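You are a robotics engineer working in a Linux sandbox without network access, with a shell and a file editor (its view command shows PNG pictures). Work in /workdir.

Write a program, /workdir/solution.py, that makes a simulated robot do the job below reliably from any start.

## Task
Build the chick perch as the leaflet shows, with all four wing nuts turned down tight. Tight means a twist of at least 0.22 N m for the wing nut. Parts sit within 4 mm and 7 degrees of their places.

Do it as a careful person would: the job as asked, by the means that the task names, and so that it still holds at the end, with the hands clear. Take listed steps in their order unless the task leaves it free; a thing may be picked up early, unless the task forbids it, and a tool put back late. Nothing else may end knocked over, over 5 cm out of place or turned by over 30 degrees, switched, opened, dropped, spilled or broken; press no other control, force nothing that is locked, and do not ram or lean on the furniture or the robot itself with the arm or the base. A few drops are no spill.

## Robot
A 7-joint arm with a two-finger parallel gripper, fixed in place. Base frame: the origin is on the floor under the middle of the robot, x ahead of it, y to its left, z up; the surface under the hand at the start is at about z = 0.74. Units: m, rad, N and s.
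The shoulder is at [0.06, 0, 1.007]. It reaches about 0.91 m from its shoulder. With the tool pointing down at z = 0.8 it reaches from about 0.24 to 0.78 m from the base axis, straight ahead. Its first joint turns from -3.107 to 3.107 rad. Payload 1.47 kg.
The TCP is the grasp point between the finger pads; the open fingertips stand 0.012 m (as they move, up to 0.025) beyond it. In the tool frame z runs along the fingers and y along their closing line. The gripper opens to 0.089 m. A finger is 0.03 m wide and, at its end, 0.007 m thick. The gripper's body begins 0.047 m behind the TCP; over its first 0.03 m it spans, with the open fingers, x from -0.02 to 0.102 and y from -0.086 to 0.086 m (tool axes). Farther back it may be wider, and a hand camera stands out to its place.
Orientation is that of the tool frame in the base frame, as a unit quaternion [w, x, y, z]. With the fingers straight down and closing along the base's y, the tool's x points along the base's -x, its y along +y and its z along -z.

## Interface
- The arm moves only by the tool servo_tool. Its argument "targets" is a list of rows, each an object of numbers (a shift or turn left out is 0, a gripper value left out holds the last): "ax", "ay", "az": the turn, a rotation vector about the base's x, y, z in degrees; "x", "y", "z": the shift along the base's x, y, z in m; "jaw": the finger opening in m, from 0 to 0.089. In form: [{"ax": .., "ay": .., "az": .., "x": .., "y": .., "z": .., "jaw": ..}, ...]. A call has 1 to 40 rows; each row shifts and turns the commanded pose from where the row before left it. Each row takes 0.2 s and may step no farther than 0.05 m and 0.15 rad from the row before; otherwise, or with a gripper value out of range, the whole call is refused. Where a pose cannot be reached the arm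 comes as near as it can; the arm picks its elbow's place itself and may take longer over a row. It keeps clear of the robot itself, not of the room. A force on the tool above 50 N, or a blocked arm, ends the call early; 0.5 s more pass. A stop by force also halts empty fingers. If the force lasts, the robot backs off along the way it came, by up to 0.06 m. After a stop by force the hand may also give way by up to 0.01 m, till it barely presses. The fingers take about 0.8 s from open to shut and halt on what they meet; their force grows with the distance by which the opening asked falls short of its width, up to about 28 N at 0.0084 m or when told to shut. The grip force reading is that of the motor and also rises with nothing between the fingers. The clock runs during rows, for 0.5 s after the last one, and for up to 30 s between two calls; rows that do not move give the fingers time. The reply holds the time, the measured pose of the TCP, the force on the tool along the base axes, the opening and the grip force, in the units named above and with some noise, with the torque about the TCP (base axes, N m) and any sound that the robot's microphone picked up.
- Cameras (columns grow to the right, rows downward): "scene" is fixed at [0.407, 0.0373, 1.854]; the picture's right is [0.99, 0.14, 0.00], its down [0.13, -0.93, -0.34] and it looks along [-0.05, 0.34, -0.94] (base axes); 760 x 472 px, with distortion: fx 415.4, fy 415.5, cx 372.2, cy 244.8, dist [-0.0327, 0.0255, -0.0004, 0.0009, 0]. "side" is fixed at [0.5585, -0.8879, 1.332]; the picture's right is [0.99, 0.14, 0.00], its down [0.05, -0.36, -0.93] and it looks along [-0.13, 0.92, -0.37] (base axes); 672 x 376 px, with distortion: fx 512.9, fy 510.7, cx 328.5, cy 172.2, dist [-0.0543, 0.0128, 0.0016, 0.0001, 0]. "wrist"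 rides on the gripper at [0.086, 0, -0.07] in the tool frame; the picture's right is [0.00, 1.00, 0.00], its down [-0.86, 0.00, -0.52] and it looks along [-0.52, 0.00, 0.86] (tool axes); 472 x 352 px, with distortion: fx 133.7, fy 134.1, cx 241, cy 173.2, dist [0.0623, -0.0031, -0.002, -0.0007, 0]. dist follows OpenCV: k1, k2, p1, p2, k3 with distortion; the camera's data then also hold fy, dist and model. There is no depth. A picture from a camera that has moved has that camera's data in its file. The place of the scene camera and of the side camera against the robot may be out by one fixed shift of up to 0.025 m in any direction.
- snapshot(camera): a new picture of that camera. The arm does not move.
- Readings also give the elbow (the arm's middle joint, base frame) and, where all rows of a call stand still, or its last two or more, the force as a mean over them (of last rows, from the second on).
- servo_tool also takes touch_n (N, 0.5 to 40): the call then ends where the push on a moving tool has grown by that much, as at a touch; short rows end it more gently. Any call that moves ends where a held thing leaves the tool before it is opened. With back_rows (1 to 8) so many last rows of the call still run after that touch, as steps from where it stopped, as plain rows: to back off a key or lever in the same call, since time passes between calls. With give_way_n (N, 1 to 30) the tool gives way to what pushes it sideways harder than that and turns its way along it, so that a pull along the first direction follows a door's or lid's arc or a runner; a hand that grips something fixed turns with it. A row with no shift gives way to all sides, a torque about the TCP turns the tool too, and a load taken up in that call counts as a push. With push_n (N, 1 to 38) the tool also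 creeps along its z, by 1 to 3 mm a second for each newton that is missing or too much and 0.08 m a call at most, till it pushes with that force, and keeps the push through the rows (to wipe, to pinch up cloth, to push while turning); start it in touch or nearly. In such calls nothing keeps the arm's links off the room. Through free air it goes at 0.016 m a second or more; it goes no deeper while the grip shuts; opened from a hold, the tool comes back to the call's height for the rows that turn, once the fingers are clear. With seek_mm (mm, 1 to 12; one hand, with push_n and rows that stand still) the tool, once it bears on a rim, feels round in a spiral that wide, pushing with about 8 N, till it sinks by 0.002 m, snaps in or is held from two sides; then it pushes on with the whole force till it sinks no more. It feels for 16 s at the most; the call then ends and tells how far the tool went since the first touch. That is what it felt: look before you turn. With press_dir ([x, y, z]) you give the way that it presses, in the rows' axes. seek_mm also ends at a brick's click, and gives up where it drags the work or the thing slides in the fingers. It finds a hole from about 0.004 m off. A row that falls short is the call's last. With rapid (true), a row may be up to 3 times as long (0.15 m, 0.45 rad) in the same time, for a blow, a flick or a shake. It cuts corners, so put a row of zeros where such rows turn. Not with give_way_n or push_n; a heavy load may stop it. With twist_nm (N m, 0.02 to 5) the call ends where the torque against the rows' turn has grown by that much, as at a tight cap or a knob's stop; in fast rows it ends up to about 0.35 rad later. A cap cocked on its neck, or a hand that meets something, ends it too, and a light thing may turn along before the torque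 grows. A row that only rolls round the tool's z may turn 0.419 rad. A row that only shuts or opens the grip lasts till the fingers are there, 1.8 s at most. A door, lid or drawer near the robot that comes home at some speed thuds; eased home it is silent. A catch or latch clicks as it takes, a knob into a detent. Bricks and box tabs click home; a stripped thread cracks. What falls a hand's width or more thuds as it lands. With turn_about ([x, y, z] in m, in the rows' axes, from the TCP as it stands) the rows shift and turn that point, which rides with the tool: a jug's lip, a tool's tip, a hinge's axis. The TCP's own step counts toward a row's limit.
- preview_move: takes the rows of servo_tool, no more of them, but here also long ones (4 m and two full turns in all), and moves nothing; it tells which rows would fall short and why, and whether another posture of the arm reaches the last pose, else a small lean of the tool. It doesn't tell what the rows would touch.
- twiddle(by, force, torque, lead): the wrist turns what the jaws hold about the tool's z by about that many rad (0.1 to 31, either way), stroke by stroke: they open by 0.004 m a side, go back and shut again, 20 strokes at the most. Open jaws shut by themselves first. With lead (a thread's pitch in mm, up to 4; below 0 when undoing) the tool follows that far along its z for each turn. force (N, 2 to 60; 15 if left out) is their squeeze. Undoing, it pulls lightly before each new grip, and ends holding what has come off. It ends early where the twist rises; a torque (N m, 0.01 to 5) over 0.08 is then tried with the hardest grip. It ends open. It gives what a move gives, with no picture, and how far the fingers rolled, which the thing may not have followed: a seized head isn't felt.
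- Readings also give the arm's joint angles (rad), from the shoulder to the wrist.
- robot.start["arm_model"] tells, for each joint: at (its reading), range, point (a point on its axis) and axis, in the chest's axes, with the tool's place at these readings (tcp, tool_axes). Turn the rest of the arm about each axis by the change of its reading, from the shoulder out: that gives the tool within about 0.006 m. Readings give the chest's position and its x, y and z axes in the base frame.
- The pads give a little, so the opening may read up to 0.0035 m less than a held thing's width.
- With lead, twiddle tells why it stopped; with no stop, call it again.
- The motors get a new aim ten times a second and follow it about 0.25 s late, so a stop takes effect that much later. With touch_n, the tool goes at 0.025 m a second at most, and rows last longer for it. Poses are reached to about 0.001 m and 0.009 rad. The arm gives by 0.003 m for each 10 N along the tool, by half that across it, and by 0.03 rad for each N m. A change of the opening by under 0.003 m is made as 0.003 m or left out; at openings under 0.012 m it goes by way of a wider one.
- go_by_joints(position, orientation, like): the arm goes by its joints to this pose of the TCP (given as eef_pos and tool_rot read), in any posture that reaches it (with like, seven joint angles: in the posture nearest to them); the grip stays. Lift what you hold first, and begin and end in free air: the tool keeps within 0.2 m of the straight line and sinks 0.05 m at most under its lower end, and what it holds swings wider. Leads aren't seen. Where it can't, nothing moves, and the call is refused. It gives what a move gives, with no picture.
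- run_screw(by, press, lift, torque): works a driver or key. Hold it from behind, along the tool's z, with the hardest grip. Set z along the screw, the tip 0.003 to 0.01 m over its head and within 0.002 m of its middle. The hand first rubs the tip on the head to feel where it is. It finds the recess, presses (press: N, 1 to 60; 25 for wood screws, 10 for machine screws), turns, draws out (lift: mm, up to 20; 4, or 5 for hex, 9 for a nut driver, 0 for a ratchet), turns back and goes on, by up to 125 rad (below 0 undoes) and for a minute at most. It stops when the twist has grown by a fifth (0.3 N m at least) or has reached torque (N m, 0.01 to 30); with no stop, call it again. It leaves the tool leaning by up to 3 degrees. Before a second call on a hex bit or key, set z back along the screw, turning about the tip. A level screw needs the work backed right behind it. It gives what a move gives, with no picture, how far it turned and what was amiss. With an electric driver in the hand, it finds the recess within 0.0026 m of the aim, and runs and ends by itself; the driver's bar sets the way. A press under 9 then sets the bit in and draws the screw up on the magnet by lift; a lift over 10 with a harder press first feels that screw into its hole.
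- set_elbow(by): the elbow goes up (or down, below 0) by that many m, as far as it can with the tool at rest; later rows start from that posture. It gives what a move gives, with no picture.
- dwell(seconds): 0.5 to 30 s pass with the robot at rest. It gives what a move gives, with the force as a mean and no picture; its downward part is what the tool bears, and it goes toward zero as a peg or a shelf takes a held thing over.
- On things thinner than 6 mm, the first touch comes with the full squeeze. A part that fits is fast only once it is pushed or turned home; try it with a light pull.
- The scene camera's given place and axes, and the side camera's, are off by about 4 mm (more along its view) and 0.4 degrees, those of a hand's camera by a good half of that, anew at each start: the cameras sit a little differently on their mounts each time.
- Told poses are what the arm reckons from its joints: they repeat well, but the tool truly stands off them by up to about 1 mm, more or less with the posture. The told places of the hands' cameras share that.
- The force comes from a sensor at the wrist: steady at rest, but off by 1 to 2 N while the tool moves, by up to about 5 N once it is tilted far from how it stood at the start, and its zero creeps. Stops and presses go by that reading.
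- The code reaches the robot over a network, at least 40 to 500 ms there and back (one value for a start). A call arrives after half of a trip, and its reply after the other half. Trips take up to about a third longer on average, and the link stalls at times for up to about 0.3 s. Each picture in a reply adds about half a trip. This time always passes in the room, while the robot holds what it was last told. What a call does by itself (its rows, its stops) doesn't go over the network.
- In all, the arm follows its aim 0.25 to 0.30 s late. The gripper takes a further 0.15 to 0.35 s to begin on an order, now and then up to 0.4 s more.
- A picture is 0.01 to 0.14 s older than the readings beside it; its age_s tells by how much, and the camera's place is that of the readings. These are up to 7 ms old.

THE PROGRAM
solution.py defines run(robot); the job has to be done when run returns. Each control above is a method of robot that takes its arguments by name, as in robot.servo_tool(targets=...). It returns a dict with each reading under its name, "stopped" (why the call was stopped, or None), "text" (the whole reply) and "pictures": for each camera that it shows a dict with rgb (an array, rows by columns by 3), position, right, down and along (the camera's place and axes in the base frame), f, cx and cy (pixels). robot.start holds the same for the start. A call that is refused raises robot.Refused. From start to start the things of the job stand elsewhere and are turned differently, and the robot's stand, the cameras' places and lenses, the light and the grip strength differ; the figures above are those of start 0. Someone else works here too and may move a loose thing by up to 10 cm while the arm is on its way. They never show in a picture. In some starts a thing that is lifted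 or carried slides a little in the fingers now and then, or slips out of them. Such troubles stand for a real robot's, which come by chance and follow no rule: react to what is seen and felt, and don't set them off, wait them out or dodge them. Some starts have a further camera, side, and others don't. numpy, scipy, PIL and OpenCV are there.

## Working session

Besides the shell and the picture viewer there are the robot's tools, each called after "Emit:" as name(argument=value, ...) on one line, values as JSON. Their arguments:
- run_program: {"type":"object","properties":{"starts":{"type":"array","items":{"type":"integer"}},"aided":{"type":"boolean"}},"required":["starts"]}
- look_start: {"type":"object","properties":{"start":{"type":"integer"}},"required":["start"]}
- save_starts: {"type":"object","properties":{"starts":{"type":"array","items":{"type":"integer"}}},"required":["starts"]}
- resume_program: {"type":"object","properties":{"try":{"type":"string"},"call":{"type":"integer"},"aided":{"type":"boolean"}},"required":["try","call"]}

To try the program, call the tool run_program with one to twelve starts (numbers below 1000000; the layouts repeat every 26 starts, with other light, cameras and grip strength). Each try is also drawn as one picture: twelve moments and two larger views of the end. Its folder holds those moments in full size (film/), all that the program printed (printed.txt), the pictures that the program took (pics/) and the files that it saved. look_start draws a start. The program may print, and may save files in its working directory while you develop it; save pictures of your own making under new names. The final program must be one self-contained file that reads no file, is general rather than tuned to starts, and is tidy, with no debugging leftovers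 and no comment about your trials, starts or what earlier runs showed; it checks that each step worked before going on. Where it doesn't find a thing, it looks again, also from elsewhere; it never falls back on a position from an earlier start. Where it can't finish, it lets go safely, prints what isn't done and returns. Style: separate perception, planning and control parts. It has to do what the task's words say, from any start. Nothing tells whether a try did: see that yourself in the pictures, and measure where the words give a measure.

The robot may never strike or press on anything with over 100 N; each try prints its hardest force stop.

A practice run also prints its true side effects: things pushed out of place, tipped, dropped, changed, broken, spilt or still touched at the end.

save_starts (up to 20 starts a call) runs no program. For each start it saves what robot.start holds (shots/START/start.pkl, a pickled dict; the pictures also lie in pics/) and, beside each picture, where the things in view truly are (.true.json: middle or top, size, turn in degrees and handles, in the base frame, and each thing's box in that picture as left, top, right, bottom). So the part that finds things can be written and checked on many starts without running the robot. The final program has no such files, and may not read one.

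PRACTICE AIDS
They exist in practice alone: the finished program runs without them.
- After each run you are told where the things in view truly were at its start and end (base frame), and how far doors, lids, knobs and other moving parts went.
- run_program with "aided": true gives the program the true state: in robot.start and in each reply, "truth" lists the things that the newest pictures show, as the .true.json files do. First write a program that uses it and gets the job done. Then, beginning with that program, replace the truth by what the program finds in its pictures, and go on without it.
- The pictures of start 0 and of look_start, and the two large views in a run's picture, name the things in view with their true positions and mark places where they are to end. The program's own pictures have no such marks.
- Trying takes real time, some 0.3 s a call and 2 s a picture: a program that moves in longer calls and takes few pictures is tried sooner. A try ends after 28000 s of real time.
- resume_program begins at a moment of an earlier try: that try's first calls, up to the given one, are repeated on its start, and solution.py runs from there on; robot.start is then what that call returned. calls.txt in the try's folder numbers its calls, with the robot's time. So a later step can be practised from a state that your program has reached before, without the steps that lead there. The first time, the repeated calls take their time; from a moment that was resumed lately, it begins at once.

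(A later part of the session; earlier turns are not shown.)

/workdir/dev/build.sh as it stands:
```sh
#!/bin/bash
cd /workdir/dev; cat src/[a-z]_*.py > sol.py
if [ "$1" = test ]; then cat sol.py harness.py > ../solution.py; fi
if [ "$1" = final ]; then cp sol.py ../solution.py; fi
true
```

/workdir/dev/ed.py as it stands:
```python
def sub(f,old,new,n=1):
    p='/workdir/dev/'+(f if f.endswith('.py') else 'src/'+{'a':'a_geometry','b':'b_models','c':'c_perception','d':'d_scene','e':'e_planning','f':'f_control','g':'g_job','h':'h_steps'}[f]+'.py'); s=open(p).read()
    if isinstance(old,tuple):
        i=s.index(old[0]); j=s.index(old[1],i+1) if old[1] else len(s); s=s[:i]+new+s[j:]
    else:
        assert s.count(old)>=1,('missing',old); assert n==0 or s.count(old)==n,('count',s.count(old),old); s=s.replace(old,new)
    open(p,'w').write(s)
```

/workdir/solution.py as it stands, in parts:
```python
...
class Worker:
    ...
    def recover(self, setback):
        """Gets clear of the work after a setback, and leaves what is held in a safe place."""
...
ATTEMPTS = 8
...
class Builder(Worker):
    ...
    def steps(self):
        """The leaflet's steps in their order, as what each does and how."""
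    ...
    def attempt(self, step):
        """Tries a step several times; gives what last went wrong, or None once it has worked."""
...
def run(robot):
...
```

View /workdir/runs/054_start521/film.png

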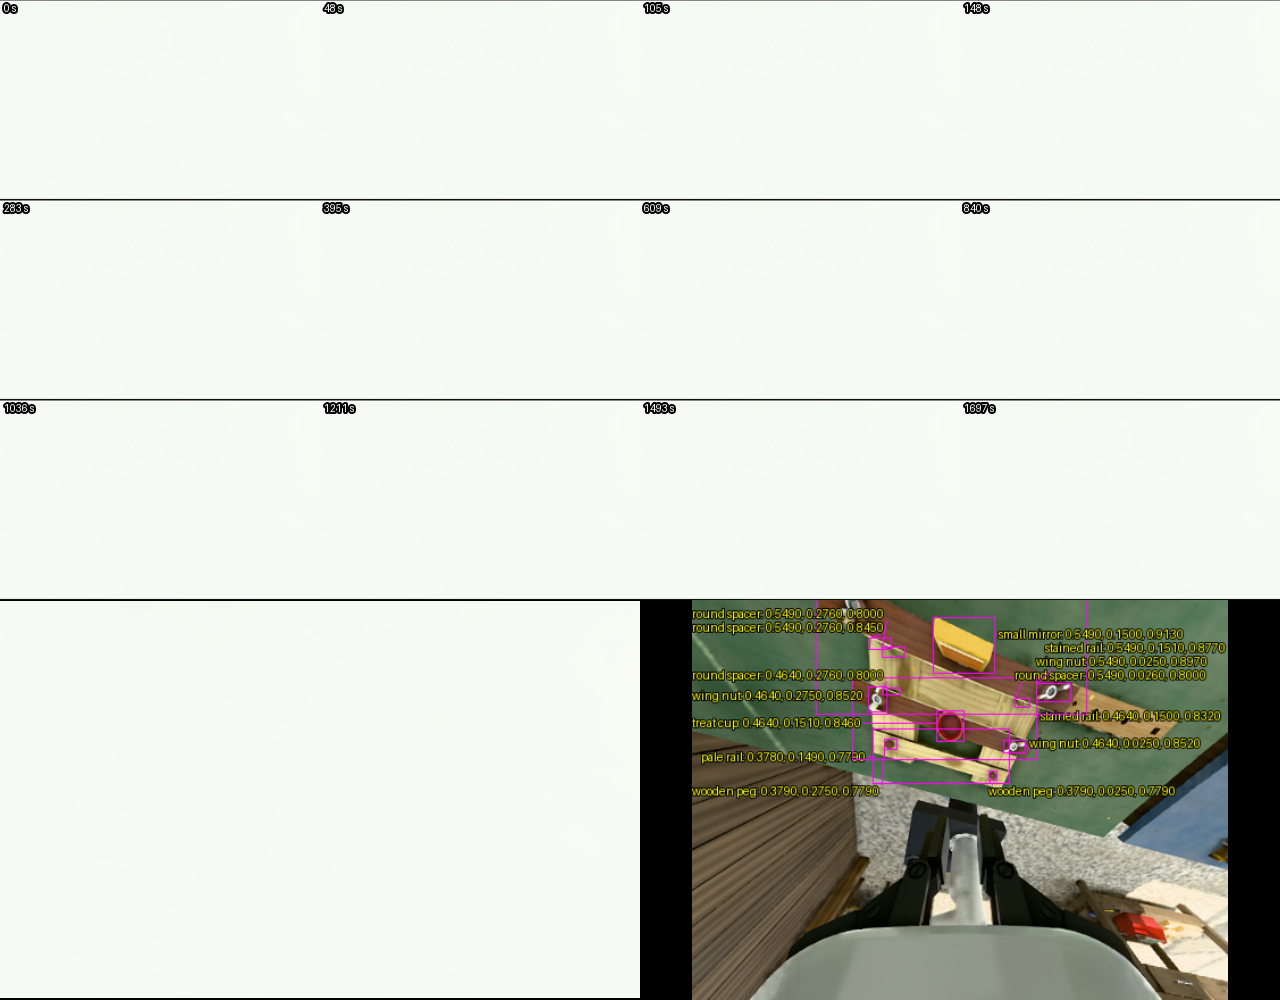

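Emit:
run_program(starts=[528,529,530,531,532,533,534,535])

```text
start 528: the program ran to its end; ended at 1780 s after 731 calls; force stops 0; side effects: none; picture: runs/055_start528/film.png
truly, at the start (base frame, m): pale rail middle [0.212, 0.531, 0.749], turned 49.0 degrees; stained rail middle [0.118, 0.583, 0.749], turned 55.0 degrees; stained rail middle [0.018, 0.651, 0.749], turned 41.0 degrees; round spacer middle [0.653, 0.094, 0.762], turned -97.0 degrees; round spacer middle [0.651, 0.435, 0.762], turned 118.0 degrees; round spacer middle [0.841, 0.239, 0.762], turned 19.0 degrees; round spacer middle [0.641, -0.074, 0.762], turned -88.0 degrees; round spacer middle [0.484, 0.042, 0.762], turned -134.0 degrees; round spacer middle [0.496, 0.127, 0.762], turned -25.0 degrees; wooden peg middle [0.554, 0.095, 0.767], turned 169.0 degrees; wooden peg middle [0.618, 0.194, 0.767], turned -12.0 degrees; treat cup middle [0.682, 0.187, 0.784], turned -45.0 degrees; small mirror middle [0.735, 0.134, 0.806], turned 45.0 degrees; wing nut middle [0.577, 0.426, 0.75], turned -118.0 degrees; wing nut middle [0.283, 0.217, 0.75], turned -20.0 degrees; wing nut middle [0.721, 0.038, 0.75], turned 176.0 degrees
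truly, at the end (base frame, m): pale rail middle [0.303, 0.304, 0.779], turned 135.0 degrees; stained rail middle [0.363, 0.365, 0.832], turned 135.0 degrees; stained rail middle [0.423, 0.425, 0.877], turned 135.0 degrees; round spacer middle [0.275, 0.452, 0.8], turned -23.0 degrees; round spacer middle [0.512, 0.336, 0.845], turned 118.0 degrees; round spacer middle [0.335, 0.513, 0.845], turned 64.0 degrees; round spacer middle [0.452, 0.276, 0.8], turned -73.0 degrees; round spacer middle [0.336, 0.513, 0.8], turned -75.0 degrees; round spacer middle [0.511, 0.336, 0.8], turned -18.0 degrees; wooden peg middle [0.391, 0.216, 0.779], turned -178.0 degrees; wooden peg middle [0.215, 0.393, 0.779], turned -170.0 degrees; treat cup middle [0.363, 0.365, 0.846], turned 45.0 degrees; small mirror middle [0.423, 0.425, 0.913], turned -45.0 degrees; wing nut middle [0.275, 0.452, 0.852], turned 9.0 degrees; wing nut middle [0.512, 0.335, 0.897], turned 161.0 degrees; wing nut middle [0.451, 0.275, 0.852], turned -21.0 degrees
The chick perch is built.

start 529: the program ran to its end; ended at 1252 s after 547 calls; force stops 0; side effects: none; picture: runs/055_start529/film.png
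truly, at the start (base frame, m): pale rail middle [0.485, 0.439, 0.749], turned -5.0 degrees; stained rail middle [0.51, 0.503, 0.749], turned 0.0 degrees; stained rail middle [0.488, 0.639, 0.749], turned 5.0 degrees; round spacer middle [0.327, -0.005, 0.762], turned -79.0 degrees; round spacer middle [0.453, -0.29, 0.762], turned -86.0 degrees; round spacer middle [0.491, -0.113, 0.762], turned 120.0 degrees; round spacer middle [0.573, -0.351, 0.762], turned -164.0 degrees; round spacer middle [0.401, -0.155, 0.762], turned -26.0 degrees; round spacer middle [0.471, -0.016, 0.762], turned -146.0 degrees; wooden peg middle [0.583, -0.294, 0.767], turned -141.0 degrees; wooden peg middle [0.679, 0.005, 0.767], turned 65.0 degrees; treat cup middle [0.615, -0.15, 0.784], turned -90.0 degrees; small mirror middle [0.615, -0.225, 0.806], turned 0.0 degrees; wing nut middle [0.375, -0.244, 0.75], turned 142.0 degrees; wing nut middle [0.677, 0.091, 0.75], turned -56.0 degrees; wing nut middle [0.722, -0.218, 0.75], turned 144.0 degrees
truly, at the end (base frame, m): pale rail middle [0.429, 0.199, 0.779], turned 90.0 degrees; stained rail middle [0.515, 0.2, 0.832], turned 90.0 degrees; stained rail middle [0.6, 0.199, 0.877], turned -90.0 degrees; round spacer middle [0.601, 0.324, 0.8], turned -40.0 degrees; round spacer middle [0.601, 0.323, 0.845], turned -13.0 degrees; round spacer middle [0.6, 0.074, 0.8], turned 150.0 degrees; round spacer middle [0.516, 0.324, 0.8], turned -106.0 degrees; round spacer middle [0.6, 0.073, 0.845], turned 19.0 degrees; round spacer middle [0.515, 0.074, 0.8], turned -116.0 degrees; wooden peg middle [0.43, 0.325, 0.779], turned -39.0 degrees; wooden peg middle [0.429, 0.074, 0.779], turned 75.0 degrees; treat cup middle [0.515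, 0.2, 0.846], turned 1.0 degrees; small mirror middle [0.6, 0.199, 0.913], turned -90.0 degrees; wing nut middle [0.514, 0.074, 0.852], turned -49.0 degrees; wing nut middle [0.6, 0.323, 0.897], turned 154.0 degrees; wing nut middle [0.515, 0.324, 0.852], turned -26.0 degrees
The chick perch is built.

start 530: the program ran to its end; ended at 1313 s after 572 calls; force stops 0; side effects: none; picture: runs/055_start530/film.png
truly, at the start (base frame, m): pale rail middle [0.227, 0.554, 0.749], turned 43.0 degrees; stained rail middle [0.131, 0.56, 0.749], turned 47.0 degrees; stained rail middle [0.026, 0.649, 0.749], turned -118.0 degrees; round spacer middle [0.623, 0.122, 0.762], turned 164.0 degrees; round spacer middle [0.438, 0.136, 0.762], turned -100.0 degrees; round spacer middle [0.577, 0.059, 0.762], turned -146.0 degrees; round spacer middle [0.575, -0.077, 0.762], turned -41.0 degrees; round spacer middle [0.646, 0.008, 0.762], turned -128.0 degrees; round spacer middle [0.741, 0.371, 0.762], turned 92.0 degrees; wooden peg middle [0.515, 0.178, 0.767], turned -76.0 degrees; wooden peg middle [0.556, 0.221, 0.767], turned -37.0 degrees; treat cup middle [0.682, 0.187, 0.784], turned -45.0 degrees; small mirror middle [0.735, 0.134, 0.806], turned 45.0 degrees; wing nut middle [0.592, 0.35, 0.75], turned -39.0 degrees; wing nut middle [0.462, 0.061, 0.75], turned -151.0 degrees; wing nut middle [0.798, 0.134, 0.75], turned 96.0 degrees
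truly, at the end (base frame, m): pale rail middle [0.304, 0.301, 0.779], turned 135.0 degrees; stained rail middle [0.424, 0.422, 0.877], turned 135.0 degrees; stained rail middle [0.364, 0.361, 0.832], turned -45.0 degrees; round spacer middle [0.513, 0.335, 0.845], turned 165.0 degrees; round spacer middle [0.275, 0.45, 0.8], turned -40.0 degrees; round spacer middle [0.453, 0.274, 0.8], turned -131.0 degrees; round spacer middle [0.334, 0.51, 0.8], turned 38.0 degrees; round spacer middle [0.513, 0.334, 0.8], turned -106.0 degrees; round spacer middle [0.335, 0.511, 0.845], turned 122.0 degrees; wooden peg middle [0.215, 0.389, 0.779], turned -17.0 degrees; wooden peg middle [0.393, 0.213, 0.779], turned -31.0 degrees; treat cup middle [0.364, 0.362, 0.846], turned 45.0 degrees; small mirror middle [0.424, 0.422, 0.913], turned -45.0 degrees; wing nut middle [0.512, 0.335, 0.897], turned -18.0 degrees; wing nut middle [0.453, 0.274, 0.852], turned -22.0 degrees; wing nut middle [0.334, 0.51, 0.897], turned -171.0 degrees
The chick perch is built.

start 531: the program ran to its end; ended at 1620 s after 733 calls; force stops 0; side effects: none; picture: runs/055_start531/film.png
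truly, at the start (base frame, m): pale rail middle [0.114, 0.635, 0.749], turned -133.0 degrees; stained rail middle [0.057, 0.721, 0.749], turned 45.0 degrees; stained rail middle [0.006, 0.764, 0.749], turned 48.0 degrees; round spacer middle [0.226, 0.333, 0.762], turned -77.0 degrees; round spacer middle [0.723, 0.189, 0.762], turned 73.0 degrees; round spacer middle [0.45, 0.131, 0.762], turned 24.0 degrees; round spacer middle [0.476, 0.315, 0.762], turned -164.0 degrees; round spacer middle [0.651, 0.45, 0.762], turned 50.0 degrees; round spacer middle [0.348, 0.26, 0.762], turned 58.0 degrees; wooden peg middle [0.48, 0.395, 0.767], turned 5.0 degrees; wooden peg middle [0.705, 0.39, 0.767], turned -21.0 degrees; treat cup middle [0.612, 0.329, 0.784], turned -45.0 degrees; small mirror middle [0.665, 0.276, 0.806], turned 45.0 degrees; wing nut middle [0.617, 0.395, 0.75], turned 144.0 degrees; wing nut middle [0.377, 0.184, 0.75], turned -64.0 degrees; wing nut middle [0.711, 0.264, 0.75], turned -151.0 degrees
truly, at the end (base frame, m): pale rail middle [0.234, 0.445, 0.779], turned -45.0 degrees; stained rail middle [0.293, 0.506, 0.832], turned -45.0 degrees; stained rail middle [0.354, 0.566, 0.877], turned -45.0 degrees; round spacer middle [0.382, 0.417, 0.8], turned -63.0 degrees; round spacer middle [0.442, 0.478, 0.8], turned 103.0 degrees; round spacer middle [0.264, 0.654, 0.8], turned 96.0 degrees; round spacer middle [0.205, 0.594, 0.8], turned -119.0 degrees; round spacer middle [0.265, 0.655, 0.845], turned 94.0 degrees; round spacer middle [0.442, 0.478, 0.845], turned 32.0 degrees; wooden peg middle [0.321, 0.357, 0.779], turned 30.0 degrees; wooden peg middle [0.145, 0.534, 0.779], turned 176.0 degrees; treat cup middle [0.294, 0.506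, 0.846], turned 45.0 degrees; small mirror middle [0.354, 0.566, 0.913], turned -45.0 degrees; wing nut middle [0.442, 0.477, 0.897], turned -8.0 degrees; wing nut middle [0.205, 0.594, 0.852], turned 21.0 degrees; wing nut middle [0.382, 0.417, 0.852], turned -3.0 degrees
The chick perch is built.

start 532: the program ran to its end; ended at 1440 s after 672 calls; force stops 0; side effects: none; picture: runs/055_start532/film.png
truly, at the start (base frame, m): pale rail middle [0.183, 0.601, 0.749], turned 44.0 degrees; stained rail middle [0.139, 0.645, 0.749], turned 47.0 degrees; stained rail middle [0.064, 0.713, 0.749], turned -137.0 degrees; round spacer middle [0.523, 0.259, 0.762], turned -145.0 degrees; round spacer middle [0.482, 0.16, 0.762], turned -117.0 degrees; round spacer middle [0.433, 0.204, 0.762], turned 66.0 degrees; round spacer middle [0.596, 0.149, 0.762], turned 120.0 degrees; round spacer middle [0.813, 0.19, 0.762], turned 14.0 degrees; round spacer middle [0.331, 0.226, 0.762], turned 104.0 degrees; wooden peg middle [0.611, 0.235, 0.767], turned -48.0 degrees; wooden peg middle [0.55, 0.489, 0.767], turned -104.0 degrees; treat cup middle [0.682, 0.258, 0.784], turned -45.0 degrees; small mirror middle [0.735, 0.205, 0.806], turned 45.0 degrees; wing nut middle [0.576, 0.302, 0.75], turned 97.0 degrees; wing nut middle [0.603, 0.026, 0.75], turned -62.0 degrees; wing nut middle [0.686, 0.499, 0.75], turned -117.0 degrees
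truly, at the end (base frame, m): pale rail middle [0.305, 0.375, 0.779], turned 135.0 degrees; stained rail middle [0.365, 0.436, 0.832], turned 135.0 degrees; stained rail middle [0.425, 0.495, 0.877], turned 135.0 degrees; round spacer middle [0.336, 0.584, 0.8], turned -109.0 degrees; round spacer middle [0.277, 0.523, 0.8], turned -58.0 degrees; round spacer middle [0.513, 0.406, 0.845], turned 111.0 degrees; round spacer middle [0.514, 0.407, 0.8], turned 150.0 degrees; round spacer middle [0.338, 0.583, 0.845], turned -1.0 degrees; round spacer middle [0.454, 0.347, 0.8], turned 74.0 degrees; wooden peg middle [0.217, 0.463, 0.779], turned 1.0 degrees; wooden peg middle [0.392, 0.286, 0.779], turned -107.0 degrees; treat cup middle [0.365, 0.435, 0.846], turned 45.0 degrees; small mirror middle [0.426, 0.495, 0.913], turned -45.0 degrees; wing nut middle [0.453, 0.346, 0.852], turned -15.0 degrees; wing nut middle [0.277, 0.523, 0.852], turned -171.0 degrees; wing nut middle [0.337, 0.583, 0.897], turned 6.0 degrees
The chick perch is built.

start 533: the program ran to its end; ended at 1348 s after 571 calls; force stops 0; side effects: none; picture: runs/055_start533/film.png
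truly, at the start (base frame, m): pale rail middle [0.547, 0.284, 0.749], turned -5.0 degrees; stained rail middle [0.51, 0.353, 0.749], turned 0.0 degrees; stained rail middle [0.506, 0.522, 0.749], turned -153.0 degrees; round spacer middle [0.425, -0.368, 0.762], turned 148.0 degrees; round spacer middle [0.321, -0.341, 0.762], turned 154.0 degrees; round spacer middle [0.813, -0.207, 0.762], turned -75.0 degrees; round spacer middle [0.435, -0.295, 0.762], turned -112.0 degrees; round spacer middle [0.336, 0.133, 0.762], turned -98.0 degrees; round spacer middle [0.471, -0.166, 0.762], turned -141.0 degrees; wooden peg middle [0.647, -0.188, 0.77], turned -117.0 degrees; wooden peg middle [0.694, 0.088, 0.767], turned 71.0 degrees; treat cup middle [0.615, -0.3, 0.784], turned -90.0 degrees; small mirror middle [0.615, -0.375, 0.806], turned 0.0 degrees; wing nut middle [0.34, -0.131, 0.75], turned 171.0 degrees; wing nut middle [0.524, -0.186, 0.75], turned -95.0 degrees; wing nut middle [0.696, -0.13, 0.75], turned -67.0 degrees
truly, at the end (base frame, m): pale rail middle [0.428, 0.049, 0.779], turned 90.0 degrees; stained rail middle [0.599, 0.05, 0.877], turned 90.0 degrees; stained rail middle [0.513, 0.05, 0.832], turned -90.0 degrees; round spacer middle [0.599, -0.076, 0.8], turned -175.0 degrees; round spacer middle [0.599, -0.075, 0.845], turned -160.0 degrees; round spacer middle [0.598, 0.175, 0.845], turned -44.0 degrees; round spacer middle [0.514, -0.076, 0.8], turned -97.0 degrees; round spacer middle [0.597, 0.175, 0.8], turned -118.0 degrees; round spacer middle [0.513, 0.175, 0.8], turned -88.0 degrees; wooden peg middle [0.429, -0.076, 0.779], turned -115.0 degrees; wooden peg middle [0.428, 0.174, 0.779], turned 85.0 degrees; treat cup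 middle [0.513, 0.05, 0.846], turned 0.0 degrees; small mirror middle [0.598, 0.049, 0.913], turned -90.0 degrees; wing nut middle [0.514, -0.075, 0.852], turned -64.0 degrees; wing nut middle [0.599, -0.075, 0.897], turned 116.0 degrees; wing nut middle [0.512, 0.175, 0.852], turned 147.0 degrees
The chick perch is built.

start 534: the program ran to its end; ended at 1478 s after 667 calls; force stops 0; side effects: none; picture: runs/055_start534/film.png
truly, at the start (base frame, m): pale rail middle [0.142, 0.602, 0.749], turned 49.0 degrees; stained rail middle [0.071, 0.651, 0.749], turned 45.0 degrees; stained rail middle [-0.009, 0.703, 0.749], turned -122.0 degrees; round spacer middle [0.683, 0.464, 0.762], turned 153.0 degrees; round spacer middle [0.573, 0.585, 0.762], turned 26.0 degrees; round spacer middle [0.538, 0.113, 0.762], turned -157.0 degrees; round spacer middle [0.176, 0.307, 0.762], turned 101.0 degrees; round spacer middle [0.347, 0.19, 0.762], turned -164.0 degrees; round spacer middle [0.745, 0.335, 0.762], turned 151.0 degrees; wooden peg middle [0.583, 0.183, 0.767], turned 137.0 degrees; wooden peg middle [0.488, 0.313, 0.767], turned -176.0 degrees; treat cup middle [0.612, 0.258, 0.784], turned -45.0 degrees; small mirror middle [0.665, 0.205, 0.806], turned 45.0 degrees; wing nut middle [0.381, 0.1, 0.75], turned -92.0 degrees; wing nut middle [0.397, 0.575, 0.75], turned 116.0 degrees; wing nut middle [0.461, 0.179, 0.75], turned 99.0 degrees
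truly, at the end (base frame, m): pale rail middle [0.235, 0.373, 0.779], turned 135.0 degrees; stained rail middle [0.294, 0.434, 0.832], turned 135.0 degrees; stained rail middle [0.354, 0.494, 0.877], turned 135.0 degrees; round spacer middle [0.266, 0.583, 0.845], turned -162.0 degrees; round spacer middle [0.207, 0.522, 0.8], turned 57.0 degrees; round spacer middle [0.444, 0.406, 0.8], turned -121.0 degrees; round spacer middle [0.267, 0.582, 0.8], turned 99.0 degrees; round spacer middle [0.384, 0.345, 0.8], turned -120.0 degrees; round spacer middle [0.444, 0.407, 0.845], turned 166.0 degrees; wooden peg middle [0.323, 0.285, 0.779], turned 168.0 degrees; wooden peg middle [0.146, 0.461, 0.779], turned -150.0 degrees; treat cup middle [0.294, 0.434, 0.846], turned 45.0 degrees; small mirror middle [0.354, 0.494, 0.913], turned -45.0 degrees; wing nut middle [0.383, 0.346, 0.852], turned 177.0 degrees; wing nut middle [0.266, 0.582, 0.897], turned -166.0 degrees; wing nut middle [0.206, 0.522, 0.852], turned -158.0 degrees
The chick perch is built.

start 535: the program ran to its end; ended at 1338 s after 613 calls; force stops 0; side effects: none; picture: runs/055_start535/film.png
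truly, at the start (base frame, m): pale rail middle [0.166, 0.577, 0.749], turned 43.0 degrees; stained rail middle [0.096, 0.601, 0.749], turned 45.0 degrees; stained rail middle [0.069, 0.671, 0.749], turned 49.0 degrees; round spacer middle [0.292, 0.163, 0.762], turned 180.0 degrees; round spacer middle [0.506, 0.084, 0.762], turned -89.0 degrees; round spacer middle [0.649, 0.072, 0.762], turned -38.0 degrees; round spacer middle [0.563, 0.448, 0.762], turned 154.0 degrees; round spacer middle [0.729, 0.297, 0.762], turned 170.0 degrees; round spacer middle [0.559, 0.034, 0.762], turned 178.0 degrees; wooden peg middle [0.479, 0.177, 0.767], turned -59.0 degrees; wooden peg middle [0.58, 0.51, 0.767], turned 39.0 degrees; treat cup middle [0.647, 0.223, 0.784], turned -45.0 degrees; small mirror middle [0.7, 0.17, 0.806], turned 45.0 degrees; wing nut middle [0.516, -0.02, 0.75], turned 46.0 degrees; wing nut middle [0.534, 0.265, 0.75], turned 107.0 degrees; wing nut middle [0.42, 0.117, 0.75], turned 103.0 degrees
truly, at the end (base frame, m): pale rail middle [0.267, 0.338, 0.779], turned 135.0 degrees; stained rail middle [0.388, 0.459, 0.877], turned 135.0 degrees; stained rail middle [0.327, 0.399, 0.832], turned -45.0 degrees; round spacer middle [0.239, 0.488, 0.8], turned -135.0 degrees; round spacer middle [0.416, 0.311, 0.8], turned -89.0 degrees; round spacer middle [0.476, 0.371, 0.845], turned 6.0 degrees; round spacer middle [0.476, 0.371, 0.8], turned 146.0 degrees; round spacer middle [0.299, 0.548, 0.845], turned -161.0 degrees; round spacer middle [0.299, 0.547, 0.8], turned -123.0 degrees; wooden peg middle [0.356, 0.25, 0.779], turned -43.0 degrees; wooden peg middle [0.179, 0.427, 0.779], turned 65.0 degrees; treat cup middle [0.327, 0.399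, 0.846], turned 45.0 degrees; small mirror middle [0.388, 0.459, 0.913], turned -45.0 degrees; wing nut middle [0.239, 0.487, 0.852], turned -167.0 degrees; wing nut middle [0.299, 0.547, 0.897], turned 10.0 degrees; wing nut middle [0.476, 0.371, 0.897], turned 164.0 degrees
The chick perch is built.
```

```bash
cd /workdir/dev; cat src/f_control.py; sed -n 30,136p src/a_geometry.py
```

```text
# ======================================================================================
# Control
# ======================================================================================

SLACK = np.repeat([0.0006, 0.33 * DEG], 3)      # the arm stands at most this far from its commanded pose
STILL = np.zeros(6)
HIGH = 1.09                             # a height of the tool that is clear of everything


class Setback(Exception):
    """A step did not work out this time."""


class Slip(Setback):
    """What was held has left the fingers."""


class BaseMoved(Setback):
    """The base is no longer where it was seen."""


class Arm:
    """The arm, its gripper and its camera. tool is the measured pose and aim the commanded one."""

    def __init__(self, robot):
        self.robot = robot
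        self.mount = np.eye(4)
        self.note(robot.start)

    def call(self, control, **arguments):
        try:
            return getattr(self.robot, control)(**arguments)
        except self.robot.Refused as refusal:
            raise Setback(f"the robot refused a move ({refusal})") from refusal

    def note(self, reply, aim=None):
        w, x, y, z = reply["tool_rot"]
        self.tool = shift(*reply["eef_pos"])
        self.tool[:3, :3] = Rotation.from_quat([x, y, z, w]).as_matrix()
        self.aim = self.tool if aim is None else stepped(self.tool, step_between(self.tool, aim).clip(-SLACK, SLACK))
        self.gap = reply["finger_gap"]
        self.force = np.array(reply.get("mean force", reply["contact_force"]))
        self.torque = np.array(reply["wrist_torque"])
        self.joints = np.array(reply["joint angles"])
        self.stopped = bool(reply["stopped"])

    @property
    def height(self):
        return self.tool[2, 3]

    def send(self, rows, **options):
        """Runs rows, each a step or an opening of the fingers; False if something stopped them."""
        for first in range(0, len(rows), 40):
            targets, aim = [], self.aim
            for row in rows[first:first + 40]:
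                if np.ndim(row):
                    targets.append(dict(zip(("x", "y", "z", "ax", "ay", "az"), np.r_[row[:3], row[3:] / DEG].tolist())))
                    aim = stepped(aim, row)
                else:
                    targets.append({"jaw": float(min(row, WIDE_OPEN))})
            self.note(self.call("servo_tool", targets=targets, **options), aim)
            if self.stopped:
                return False
        return True

    def follow(self, *legs):
        """Goes through lists of poses, with a pause at the end of each."""
        rows, last = [], self.aim
        for poses in legs:
            for goal in poses:
                for pose in line(last, goal):
                    rows.append(step_between(last, pose))
                    last = pose
            rows += [STILL] * 2
        return self.send(rows)

    def settle(self, goal):
        """Closes what small gap is left to a goal."""
        for _ in range(2):
            step = step_between(self.aim, goal)
            if (abs(step) > SLACK / 3).any():
                self.send([*pieces(step, 0.015, 0.06), STILL])

    def feel(self, way, touch, pace=0.002):
        """Moves straight along way until the push has grown by touch; False if it did."""
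        return self.send(pieces(np.r_[way, 0, 0, 0], pace), touch_n=touch)

    def feel_to(self, goal, touch, pace=0.002):
        return self.feel(place_of(goal) - place_of(self.aim), touch, pace)

    def lower_to(self, height, touch, pace=0.002):
        return self.feel(min(height - self.aim[2, 3], 0) * UP, touch, pace)

    def rolling(self, angle, pace=0.4):
        """The rows that roll a downward tool, anticlockwise from above."""
        return pieces(np.r_[0, 0, 0, angle * UP], swing=pace)

    def unwind(self):
        """Goes from a high pose to one in the posture that has the elbow up and the wrist unrolled."""
        self.send([*pieces(np.r_[max(0.0, HIGH - self.height) * UP, 0, 0, 0]), WIDE_OPEN])
        bearing = azimuth(place_of(self.tool))
        goal = from_polar([0.4, bearing, HIGH, 0, 0, 0])
        x, y, z, w = Rotation.from_matrix(goal[:3, :3]).as_quat().tolist()
        with suppress(Setback):
            self.note(self.call("go_by_joints", position=place_of(goal).tolist(), orientation=[w, x, y, z],
                                like=[float(bearing), -0.2, 0, 1.9, 0, 1.4, 0]))

    def raise_elbow(self):
        """Brings an elbow that has drifted sideways back over the arm."""
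        if abs(self.joints[2]) > 0.5:
            with suppress(Setback):
                self.note(self.call("set_elbow", by=0.1), self.aim)

    def look(self):
        return View(self.call("snapshot", camera="wrist")["pictures"]["wrist"], self.tool, self.gap, self.mount)
def shift(x=0.0, y=0.0, z=0.0):
    pose = np.eye(4)
    pose[:3, 3] = x, y, z
    return pose


def turn(x=0.0, y=0.0, z=0.0):
    """The pose turned by a rotation vector."""
    pose = np.eye(4)
    pose[:3, :3] = cv2.Rodrigues(np.array([x, y, z], float))[0]
    return pose


def nudge(step):
    """The pose given by three shifts and a rotation vector."""
    return shift(*step[:3]) @ turn(*step[3:])


def apply(pose, points):
    return np.asarray(points) @ pose[:3, :3].T + pose[:3, 3]


def place_of(pose):
    return pose[:3, 3]


def yaw_of(pose):
    return np.arctan2(pose[1, 0], pose[0, 0])


def lean_of(pose):
    """The angle between a pose's z axis and the vertical."""
    return np.arccos(np.clip(pose[2, 2], -1, 1))


def turn_between(start, end):
    return Rotation.from_matrix(end[:3, :3] @ start[:3, :3].T).as_rotvec()


def step_between(start, end):
    return np.r_[place_of(end) - place_of(start), turn_between(start, end)]


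def stepped(pose, step):
    return shift(*step[:3]) @ turned_about(pose, place_of(pose), step[3:])


def pieces(step, length=0.045, swing=0.14):
    """A step cut into equal ones that are no longer and turn no farther than given."""
    count = int(max(1, np.ceil(norm(step[:3]) / length), np.ceil(norm(step[3:]) / swing)))
    return [step / count] * count


def turned_about(pose, point, rotation):
    """The pose turned about a point by a rotation vector in the base's axes."""
    return shift(*point) @ turn(*rotation) @ shift(*-np.asarray(point)) @ pose


def standing(x, y, yaw=0.0, z=TABLE):
    return shift(x, y, z) @ turn(z=yaw)


def spun(pose, twists):
    """A pose turned about its own z axis by each of some numbers of degrees."""
    return [pose @ turn(z=twist * DEG) for twist in twists]


def azimuth(point):
    return np.arctan2(point[1] - SHOULDER[1], point[0] - SHOULDER[0])


def away_at(point):
    """The level direction away from the robot at a point."""
    return turn(z=azimuth(point))[:3, 0]


def hand_down(point, heading, tilt=0.0):
    """A tool pose with the fingers down and the camera towards heading; tilt raises the camera."""
    return standing(point[0], point[1], heading, point[2]) @ turn(y=-tilt) @ turn(x=np.pi)


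def way_out(tool):
    """The steepest direction in which open fingers come off what is between them."""
    way = UP - tool[2, 1] * tool[:3, 1]
    return way / norm(way)


def to_polar(tool):
    """A tool pose as radius, azimuth, height, roll from the outward direction and two leans."""
    point = place_of(tool)
    local = turn(z=-azimuth(point)) @ tool
    axis = np.cross(-UP, local[:3, 2])
    lean = axis * np.arccos(np.clip(-local[2, 2], -1, 1)) / max(norm(axis), 1e-9)
    roll = yaw_of(turn(*-lean) @ local)
    return np.array([norm((point - SHOULDER)[:2]), azimuth(point), point[2], roll, lean[0], lean[1]])


def from_polar(polar):
    radius, bearing, height, roll, lean_x, lean_y = polar
    return (standing(SHOULDER[0], SHOULDER[1], bearing, height) @ shift(radius)
            @ turn(lean_x, lean_y) @ turn(z=roll) @ turn(x=np.pi))


def line(start, end):
    """Evenly spaced poses on the straight way, without its start."""
    steps = pieces(step_between(start, end))
    return [stepped(start, step * (index + 1)) for index, step in enumerate(steps)]
```

```bash
cd /workdir/dev; cat src/[abce]_*.py | grep -n '#\|"""' | cut -c1-150 | sed -n 20,200p
```

```text
139:# ======================================================================================
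151:    """Signed distance of points from a solid; a grounded one reaches down without end."""
162:    """Points all over a solid's surface."""
172:    """Outward and tangent unit vectors round a level circle."""
179:    """Rows of point, tangent and outward vector along both rims of an upright plate."""
190:    """A kind of thing, with its foot at z = 0.
196:    """
236:        """Rows of point, tangent and outward vector for the edges that may show from eye."""
267:    """A rectangle with its mirror images about both axes."""
275:HOLE_Y = 0.125                          # bolts, peg holes and rail holes lie this far from the middle
279:RAIL_HOLE = 0.0051                      # the radius at its rim
281:STUB = 0.0165                           # of the cup and the mirror
282:SOCKET_Z = 0.023                        # the height of their foot in the holder
283:PEG_HEAD = 0.037                        # the head begins this far above the peg's tip
336:MIRROR = Shape(                         # its rounded corners make it look a little narrower than it is
342:SOCKETS = {CUP: shift(0, 0, SOCKET_Z), MIRROR: shift(0, -0.075, SOCKET_Z)}      # where they stand in the holder
348:LEAFLET = Shape(                                                                 # about the middle of its foot
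357:CAMERA = shift(0.086, 0, -0.07)         # the camera's place in the tool frame
361:    """How far the fingertips stand beyond the TCP; the fingers swing on a parallel linkage."""
393:    """One thing in the room. It is loose until it has been built in."""
397:        self.lost = False               # its pose is only a guess
398:        self.astray = False             # it has been lost at some time, or has not gone to its seat
399:        self.tries = 0                  # how often it has been chosen
400:        self.shunned = []               # tool poses at which taking it has failed
419:    """For each point, up to far, the distance to the nearest thing; if grounded, what stands reaches to the table."""
432:    """A map of the heights of things over a floor, each grown by a margin."""
449:        """How far each point would have to rise to be clear."""
452:# ======================================================================================
453:# Perception
454:# ======================================================================================
457:LEAST_MATCH = 0.2                       # the share of its outline that a thing must show
458:HOLE_MATCH = 0.42                       # the least score of a hole that is there
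459:SHINY = (NUT, MIRROR)                   # these may mirror the cloth
476:    """One picture of the hand's camera; mount corrects the camera's told place."""
478:    BODY_ROW = 268                      # below this row the gripper's body fills the picture
504:        """The direction in which each pixel looks."""
511:        """1 where the picture shows the room and 0 where it shows the hand."""
520:        """1 where the picture shows neither the hand nor any of the things."""
532:        """Each pixel's redness, blueness and lightness against the cloth, and how much it looks like each material."""
538:        warm = red + 0.75 * (cloth[0] + 0.35)           # the same for a paler or a deeper green
540:        vivid = np.clip(1 - 1.35 * (cloth[0] + 0.33) - 0.33 * (cloth[2] - 4.2), 0.55, 1)      # less if washed out
554:        """For points on a model's edges: the picture's edge within reach pixels, its normal and its contrast."""
569:        found += 0.15 * np.sign(change[rows, best].sum(1))          # blur spreads the brighter side
575:    """A cue mapped onto a level plane, and where it was seen: the hand and the things given hide it.
578:    """
594:    """The places within span of middle that look most like a standing shape, the likeliest first."""
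623:    """How many times way rays go from start till they enter a solid (infinite if never), and across which axis."""
638:    """Which of the points cannot be seen from eye for the things in between."""
648:    """The shape's edge points that show in a view, with the picture's edges next to them."""
660:    """How much of a thing's place shows the bare cloth in a view, and how much of the place is in sight."""
669:    """Whether a view bears out that a thing is at its pose: it covers the cloth there, and has edges."""
681:    """Moves a pose until the shape's edges lie on the pictures' edges.
686:    """
730:    """A sighting of a rail, moved along itself to where its holes show best; its long edges tell little of that."""
746:    """Whether a view shows the place of one of a rail's holes, but no hole there."""
753:    """The pose of a rail that lies any way, rolled and moved along itself to where the most of its outline shows."""
772:PLAIN = (BASE, HOLDER, PALE_RAIL, STAINED_RAIL)         # things with large faces of one colour
773:UNSURE = 0.35                                           # how odd a spot counts that cannot be judged
774:# The cue that a shape shows above some height, and the share of it that stands out; a nut mirrors what it stands on.
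780:    """What a view shows that the known things do not account for."""
792:        slopes = np.dstack([(across ** 2 - down ** 2).sum(2), 2 * (across * down).sum(2)])      # at twice their angle
798:        """For each pixel how far off the known things are, and the number of the plain face it shows (cloth: 1)."""
813:        """For rows of points: their pixels, whether they are in sight, how odd they look and the slopes there."""
826:    """Directions all round a shape, and for each the points and tangents of the edges that show from there."""
838:    """How well the clues bear out each of many poses, given as rotation matrices and the places of the middle."""
865:    """Random poses where the clues look odd: turns, middles, and whether each may lie askew."""
887:    """The pose near middle, lying any way on the table or on the things, that the clues bear out best.
890:    """
896:        """Lays the poses onto what is under them, and scores them."""
920:# ======================================================================================
921:# Planning
922:# ======================================================================================
924:# A way to hold a kind of part. The hand comes from the part's top, or from so far round to its side; it twists about
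925:# that direction and tilts about its own closing line (degrees). It aims at a height and a station along the part,
926:# which lie at a depth and an offset in the pads. Skews are further twists and leans that the closing pads straighten
927:# out. Earlier entries are better.
939:HOLDS = {                               # good for building a part in
948:ROUGH_HOLDS = {                         # good enough for moving a part to a better place, or standing it up
974:RIGHTING = 46                           # degrees of lean from which a part that is let go comes to stand by itself
975:RELEASES = {                            # the leans at which a part may be let go on the table
979:SPARES = (0.008, 0.005, 0.003)          # room between each open finger and the part
980:GRID = 0.00104                          # the arm comes to rest in steps of about this length
982:STRETCH = 0.644                         # the farthest that the wrist is taken from the shoulder
983:EASY_REACH = 0.68                       # the fingers can point straight down so far from the shoulder
984:ROOMY = 0.006                           # more clearance than this is no better for a grasp
987:STRIDE = np.array([0.03, 0.05, 0.03, 0.11, 0.09, 0.09])        # the most that a polar pose changes in one row
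988:RING = ((-0.145, 0), (-0.145, -0.2), (FRONT_X, -0.225), (REAR_X, -0.225), (0.17, -0.2),     # points round the base
990:ROLLING_ROOM = 0.15                     # a round part that topples may roll so far
991:CARRY_HEIGHT = 0.062                    # clear of any part that stands on the table, wherever that may be
995:    """The way from the shoulder to the wrist for a tool pose."""
1008:    """The tool pose for a polar pose, drawn in or pushed out as far as the arm needs."""
1026:    """How far the hand, given as points that ride on the tool, stays from the things; 0 if it meets the table."""
1029:    if least > 0:                       # a bolt or a corner could stand in between the points
1037:    """The tool pose, raised as far as it takes for the points on it to be clear."""
1050:    """How wide a thing is in a strip of some breadth; pads is the pose of the middle between the fingertips."""
1056:    """Cost and pose of the pads for each way of holding that the arm reaches, and their pose once they have closed."""
1072:    """The clear ways to take a thing that have not failed yet, the best first."""
1099:    """Of the poses that a held thing may take from some height above, the one that suits the hand best, or None."""
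1111:    """The first of the grasps from which their thing can also be put onto one of the seats, or None."""
1122:    """The best grasp for building a thing in as it stands, or None."""
1129:    """For each lean at which a thing may be let go, the most upright first, its poses on a spot of the table.
1132:    """
1143:    """The grasp with which a thing can be left the most upright on a spot, or None."""
1152:    """The room that the hand has, as far as it matters, to lean any way round some points among the tops of things."""
1158:    """Shifts closely spaced along a way, from its end back to its start."""
1163:    """The free ways by which a thing comes to where it can be taken, or at least nearer to that, the best first."""
1176:        """It may turn as it slides, so each of several turns in which it could be taken counts."""
1186:    """Turns of the tool, the steepest first, each with the points of its shut fingertips that are the lowest."""
1197:    """The tool, moved so that its fingertips stand just behind some points and just over the lowest of them."""
1205:    """The tool, moved so that its fingertips rest on the highest of some points."""
1212:    """For sliding a thing with shut fingers: their pose, their way and whether they press on it; or None."""
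1234:    """Poses that lead along the fingers to just over a tool pose."""
1239:    """Evenly timed radii and azimuths on a way by corners."""
1245:    """The corners by which to carry a small part: round the perch rather than over it, where a fall does most harm."""
1263:    """A clear way for points on the tool: up, round the robot or by some corners, and down, as lists of poses.
1266:    """
1294:    """A clear tool pose that brings the camera as near as may be to eye, or None."""
1311:    """Places for the camera that cover the table as far as the arm reaches, to and fro."""
1322:    """Points to search round for a lost thing: where it was, and then all over the table, the nearest first."""
1332:    """An upright pose for a thing where it touches nothing, and the hand reaches it well and has room to lean."""
1351:    """Steps on the arm's grid round a middle, the nearest first."""
1358:    """Poses at and round an aim at which to feel for the way in."""
```

```bash
cd /workdir/dev; sed -n '593,621p;680,728p;864,918p' sol.py
```

```text
def spot(shape, views, middle, span, things=(), foot=TABLE, cell=0.002, most=1):
    """The places within span of middle that look most like a standing shape, the likeliest first."""
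    margin = int((shape.radius + 0.018) / cell)
    steps = np.arange(-int(span / cell) - margin, int(span / cell) + margin + 1) * cell
    xs, ys = middle[0] + steps, middle[1] + steps
    maps = {(height, cue): from_above(views, cue.split()[-1], foot + height, xs, ys, things)
            for height, cue, _ in shape.patches}
    x, y = np.meshgrid(*[np.arange(-margin, margin + 1) * cell] * 2)
    best, yaws = np.zeros((2, len(steps) - 2 * margin, len(steps) - 2 * margin))
    for yaw in np.arange(0, max(shape.period, 1e-6), np.clip(2.5 * cell / shape.radius, 2 * DEG, 12 * DEG)):
        along, across = x * np.cos(yaw) + y * np.sin(yaw), y * np.cos(yaw) - x * np.sin(yaw)
        score = 1
        for patch in shape.patches:
            region = patch.region(along, across).astype(np.float32)
            cue, seen = (cv2.matchTemplate(layer, region / region.sum(), cv2.TM_CCORR) for layer in maps[patch[:2]])
            share = cue / np.maximum(seen, 0.6)
            score = score * (1 - share - 0.3 * ramp(seen, 0.5, 0) if patch.cue.startswith("no ") else share).clip(0)
        yaws[score > best] = yaw
        best = np.maximum(best, score)
    sightings = []
    smooth = cv2.GaussianBlur(best, (0, 0), 1.5)
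    rows, columns = np.nonzero(smooth == ndimage.maximum_filter(smooth, int(0.015 / cell) | 1))
    for index in np.argsort(-smooth[rows, columns])[:most]:
        row, column = rows[index], columns[index]
        pose = standing(xs[column + margin], ys[row + margin], yaws[row, column], foot)
        sightings.append(Sighting(pose, best[max(row - 1, 0):row + 2, max(column - 1, 0):column + 2].max()))
    return sightings


def fit(shape, pose, views, things, spread, reaches=(4, 3, 2, 1.5), pivot=None, calibrate=False):
    """Moves a pose until the shape's edges lie on the pictures' edges.

    spread is how far the pose may be out, as three shifts and three turns about pivot (by default its own frame).
    Gives a Sighting, whose score is the share of the outline that was matched.
    With calibrate, the camera's mount is fitted too and the views are corrected.
    """
    pivot = pose if pivot is None else pivot
    others = nearby(shape, pose, things)
    spread = np.array([*spread, *([0.004] * 3 + [0.01] * 3 if calibrate else [])]) + 1e-7
    values, score = np.zeros(len(spread)), 0.0

    def motion(guess):
        return pivot @ nudge(guess[:6]) @ inv(pivot)

    def misses(guess, view, points, edges, normals):
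        camera = view.told @ nudge(guess[6:]) if calibrate else view.camera
        return ((view.project(apply(motion(guess), points), camera) - edges) * normals).sum(1)

    for reach in reaches:
        rows = []
        for view in views:
            match = match_edges(shape, motion(values) @ pose, view, others, reach)
            if match:
                seen = (view, apply(inv(motion(values)), match[0]), match[1], match[2])
                miss = misses(values, *seen)
                slopes = [(misses(values + step, *seen) - miss) / 1e-6 for step in 1e-6 * np.eye(len(values))]
                rows.append(np.stack([miss, match[3], *slopes], 1))
        if not rows:
            return Sighting(pose, 0.0)
        rows = np.vstack(rows)
        miss, strength, slopes = rows[:, 0], np.clip(rows[:, 1] / 0.12, 0, 1) ** 2, rows[:, 2:]
        step = np.zeros(len(values))
        for _ in range(6):
            weights = strength / (1 + ((miss + slopes @ step) / (0.35 * reach)) ** 2) ** 2
            step = -np.linalg.solve(slopes.T @ (slopes * weights[:, None]) + np.diag(spread ** -2),
                                    slopes.T @ (weights * miss) + values / spread ** 2)
        values += step
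        score = np.mean(strength * (abs(miss + slopes @ step) < 0.7))
        if calibrate:
            for view in views:
                view.camera = view.told @ nudge(values[6:])
    return Sighting(motion(values) @ pose, score)


def colour_change(colours, reference):
    return ramp(norm((colours - reference) * [1, 0.7, 0.45], axis=-1), 0.08, 0.25)


def guesses(shape, clues, relief, middle, span, count, random):
    """Random poses where the clues look odd: turns, middles, and whether each may lie askew."""
    steps = np.arange(-span, span, 0.003)
    spots = np.dstack([*np.meshgrid(middle[0] + steps, middle[1] + steps), np.zeros([len(steps)] * 2)])
    spots[..., 2] = relief.lack(spots) + 0.006
    pixels, seen, odd, _ = map(np.array, zip(*(clue.at(spots) for clue in clues)))
    colour = np.array([sample(clue.view.cues[MARKS[shape][0]], at) for clue, at in zip(clues, pixels)]) / 255
    odd, colour = (cv2.GaussianBlur((seen * layer).sum(0) / (seen.sum(0) + 0.5), (0, 0), blur)
                   for layer, blur in ((odd, 0.8), (colour, 4)))
    odds = (odd ** 4 * ramp(colour, 0, 0.05)).ravel() + 1e-12
    middles = spots.reshape(-1, 3)[random.choice(len(odds), count, p=odds / odds.sum())]
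    askew = random.random(count) < 0.4
    leans = np.where(askew & (random.random(count) < 0.5), np.arccos(random.uniform(-1, 1, count)),
                     random.choice(shape.leans, count))
    yaws, spins = random.uniform(0, 2 * np.pi, (2, count))
    if shape in RAILS:
        angles = np.c_[yaws, askew * random.uniform(-0.75, 0.75, count), leans]
        return Rotation.from_euler("ZYX", angles).as_matrix(), middles, askew
    angles = np.c_[yaws, leans, spins * (askew | (shape.period == 0))]
    return Rotation.from_euler("ZXZ", angles).as_matrix(), middles, askew


def search(shape, clues, things, middle, span, count=12000):
    """The pose near middle, lying any way on the table or on the things, that the clues bear out best.

    Random guesses are bettered step by step.
    """
    random, relief = np.random.default_rng(int(clues[0].view.image.sum())), Relief(things)
    skin = shape.skin[::len(shape.skin) // 120 + 1] - shape.middle
    levers = np.array([norm(np.delete(skin, axis, 1), axis=1).max() for axis in range(3)])

    def rated(turns, middles, askew, edges=True):
        """Lays the poses onto what is under them, and scores them."""
        middles[:, 2] += relief.lack(skin @ turns.transpose(0, 2, 1) * [0.85, 0.85, 1] + middles[:, None]).max(1)
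        return likeness(shape, turns, middles, clues, edges) * np.where(askew, 0.88, 1)

    turns, middles, askew = guesses(shape, clues, relief, middle, span, count, random)
    keep = np.argsort(-rated(turns, middles, askew, edges=False))[:count // 3]
    turns, middles, askew = turns[keep], middles[keep], askew[keep]
    scores = rated(turns, middles, askew)
    for pace, alive in zip(np.geomspace(0.006, 0.0007, 80), np.geomspace(count / 12, 40, 80).astype(int)):
        keep = np.argsort(-scores)[:alive]
        turns, middles, askew, scores = turns[keep], middles[keep], askew[keep], scores[keep]
        noise = random.normal(0, pace, (alive, 7)) * random.random((alive, 7))
        own = Rotation.from_rotvec(noise[:, :3] / levers * np.c_[askew, askew, askew | (shape.period == 0)])
        new_turns = Rotation.from_rotvec(noise[:, 3:4] / levers.max() * UP).as_matrix() @ turns @ own.as_matrix()
        new_middles = middles + np.c_[noise[:, 4:6], np.zeros(alive)] + turns[..., 0] * noise[:, 6:] * levers[1] / 0.04
        new_scores = rated(new_turns, new_middles, askew)
        better = new_scores > scores
        turns[better], middles[better], scores[better] = new_turns[better], new_middles[better], new_scores[better]
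    best = np.argmax(scores)
    pose = shift(*middles[best])
    pose[:3, :3] = turns[best]
    return Sighting(pose @ shift(*-shape.middle), scores[best])
```

```bash
cd /workdir/dev; cat > e1.py <<'EOF'
from ed import sub
sub('h', "    def attempt(self, step):", "    def attempt(self, name, step):")
sub('h', '''                trouble = setback
''', '''                trouble = setback
                print(f"While trying to {name}, {setback}.")
''')
sub('h', '''    for index, (_, step) in enumerate(steps):
        if trouble := builder.attempt(step):
            print(f"Stopped: {trouble}. Not done: " + "; ".join(name for name, _ in steps[index:]) + ".")
''', '''    for index, (name, step) in enumerate(steps):
        if not builder.attempt(name, step):
            print("Stopped. Not done: " + "; ".join(undone for undone, _ in steps[index:]) + ".")
''')
sub('h', ('        """Tries a step several times;', '\n\ndef run(robot)'), '''        """Tries a step several times, telling the operator of each setback; False if it never works."""
        for _ in range(ATTEMPTS):
            try:
                step()
                return True
            except Setback as setback:
                print(f"While trying to {name}, {setback}.")
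                self.recover(setback)
        return False
''')
EOF
python3 e1.py; ./build.sh final; tail -28 ../solution.py; python3 -c "import ast;ast.parse(open('/workdir/solution.py').read())"; md5sum ../solution.py
```

```text
        for (x, level, name), (side, hand) in product(rows, sides):
            yield f"turn the {name} {hand} wing nut down tight", partial(self.screw_nut, x, side, level)
        yield "put the cup in the front rail", partial(self.plug, CUP, FRONT_X, 1, ALONG + ACROSS)
        yield "put the mirror in the rear rail", partial(self.plug, MIRROR, REAR_X, 2, (-90,))

    def attempt(self, name, step):
        """Tries a step several times, telling the operator of each setback; False if it never works."""
        for _ in range(ATTEMPTS):
            try:
                step()
                return True
            except Setback as setback:
                print(f"While trying to {name}, {setback}.")
                self.recover(setback)
        return False


def run(robot):
    builder = Builder(robot)
    steps = list(builder.steps())
    for index, (name, step) in enumerate(steps):
        if not builder.attempt(name, step):
            print("Stopped. Not done: " + "; ".join(undone for undone, _ in steps[index:]) + ".")
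            break
    else:
        print("The chick perch is built.")
    with suppress(Setback):
        builder.withdraw()
f62304a7a2d43c22204c887bfebbae34  ../solution.py
```

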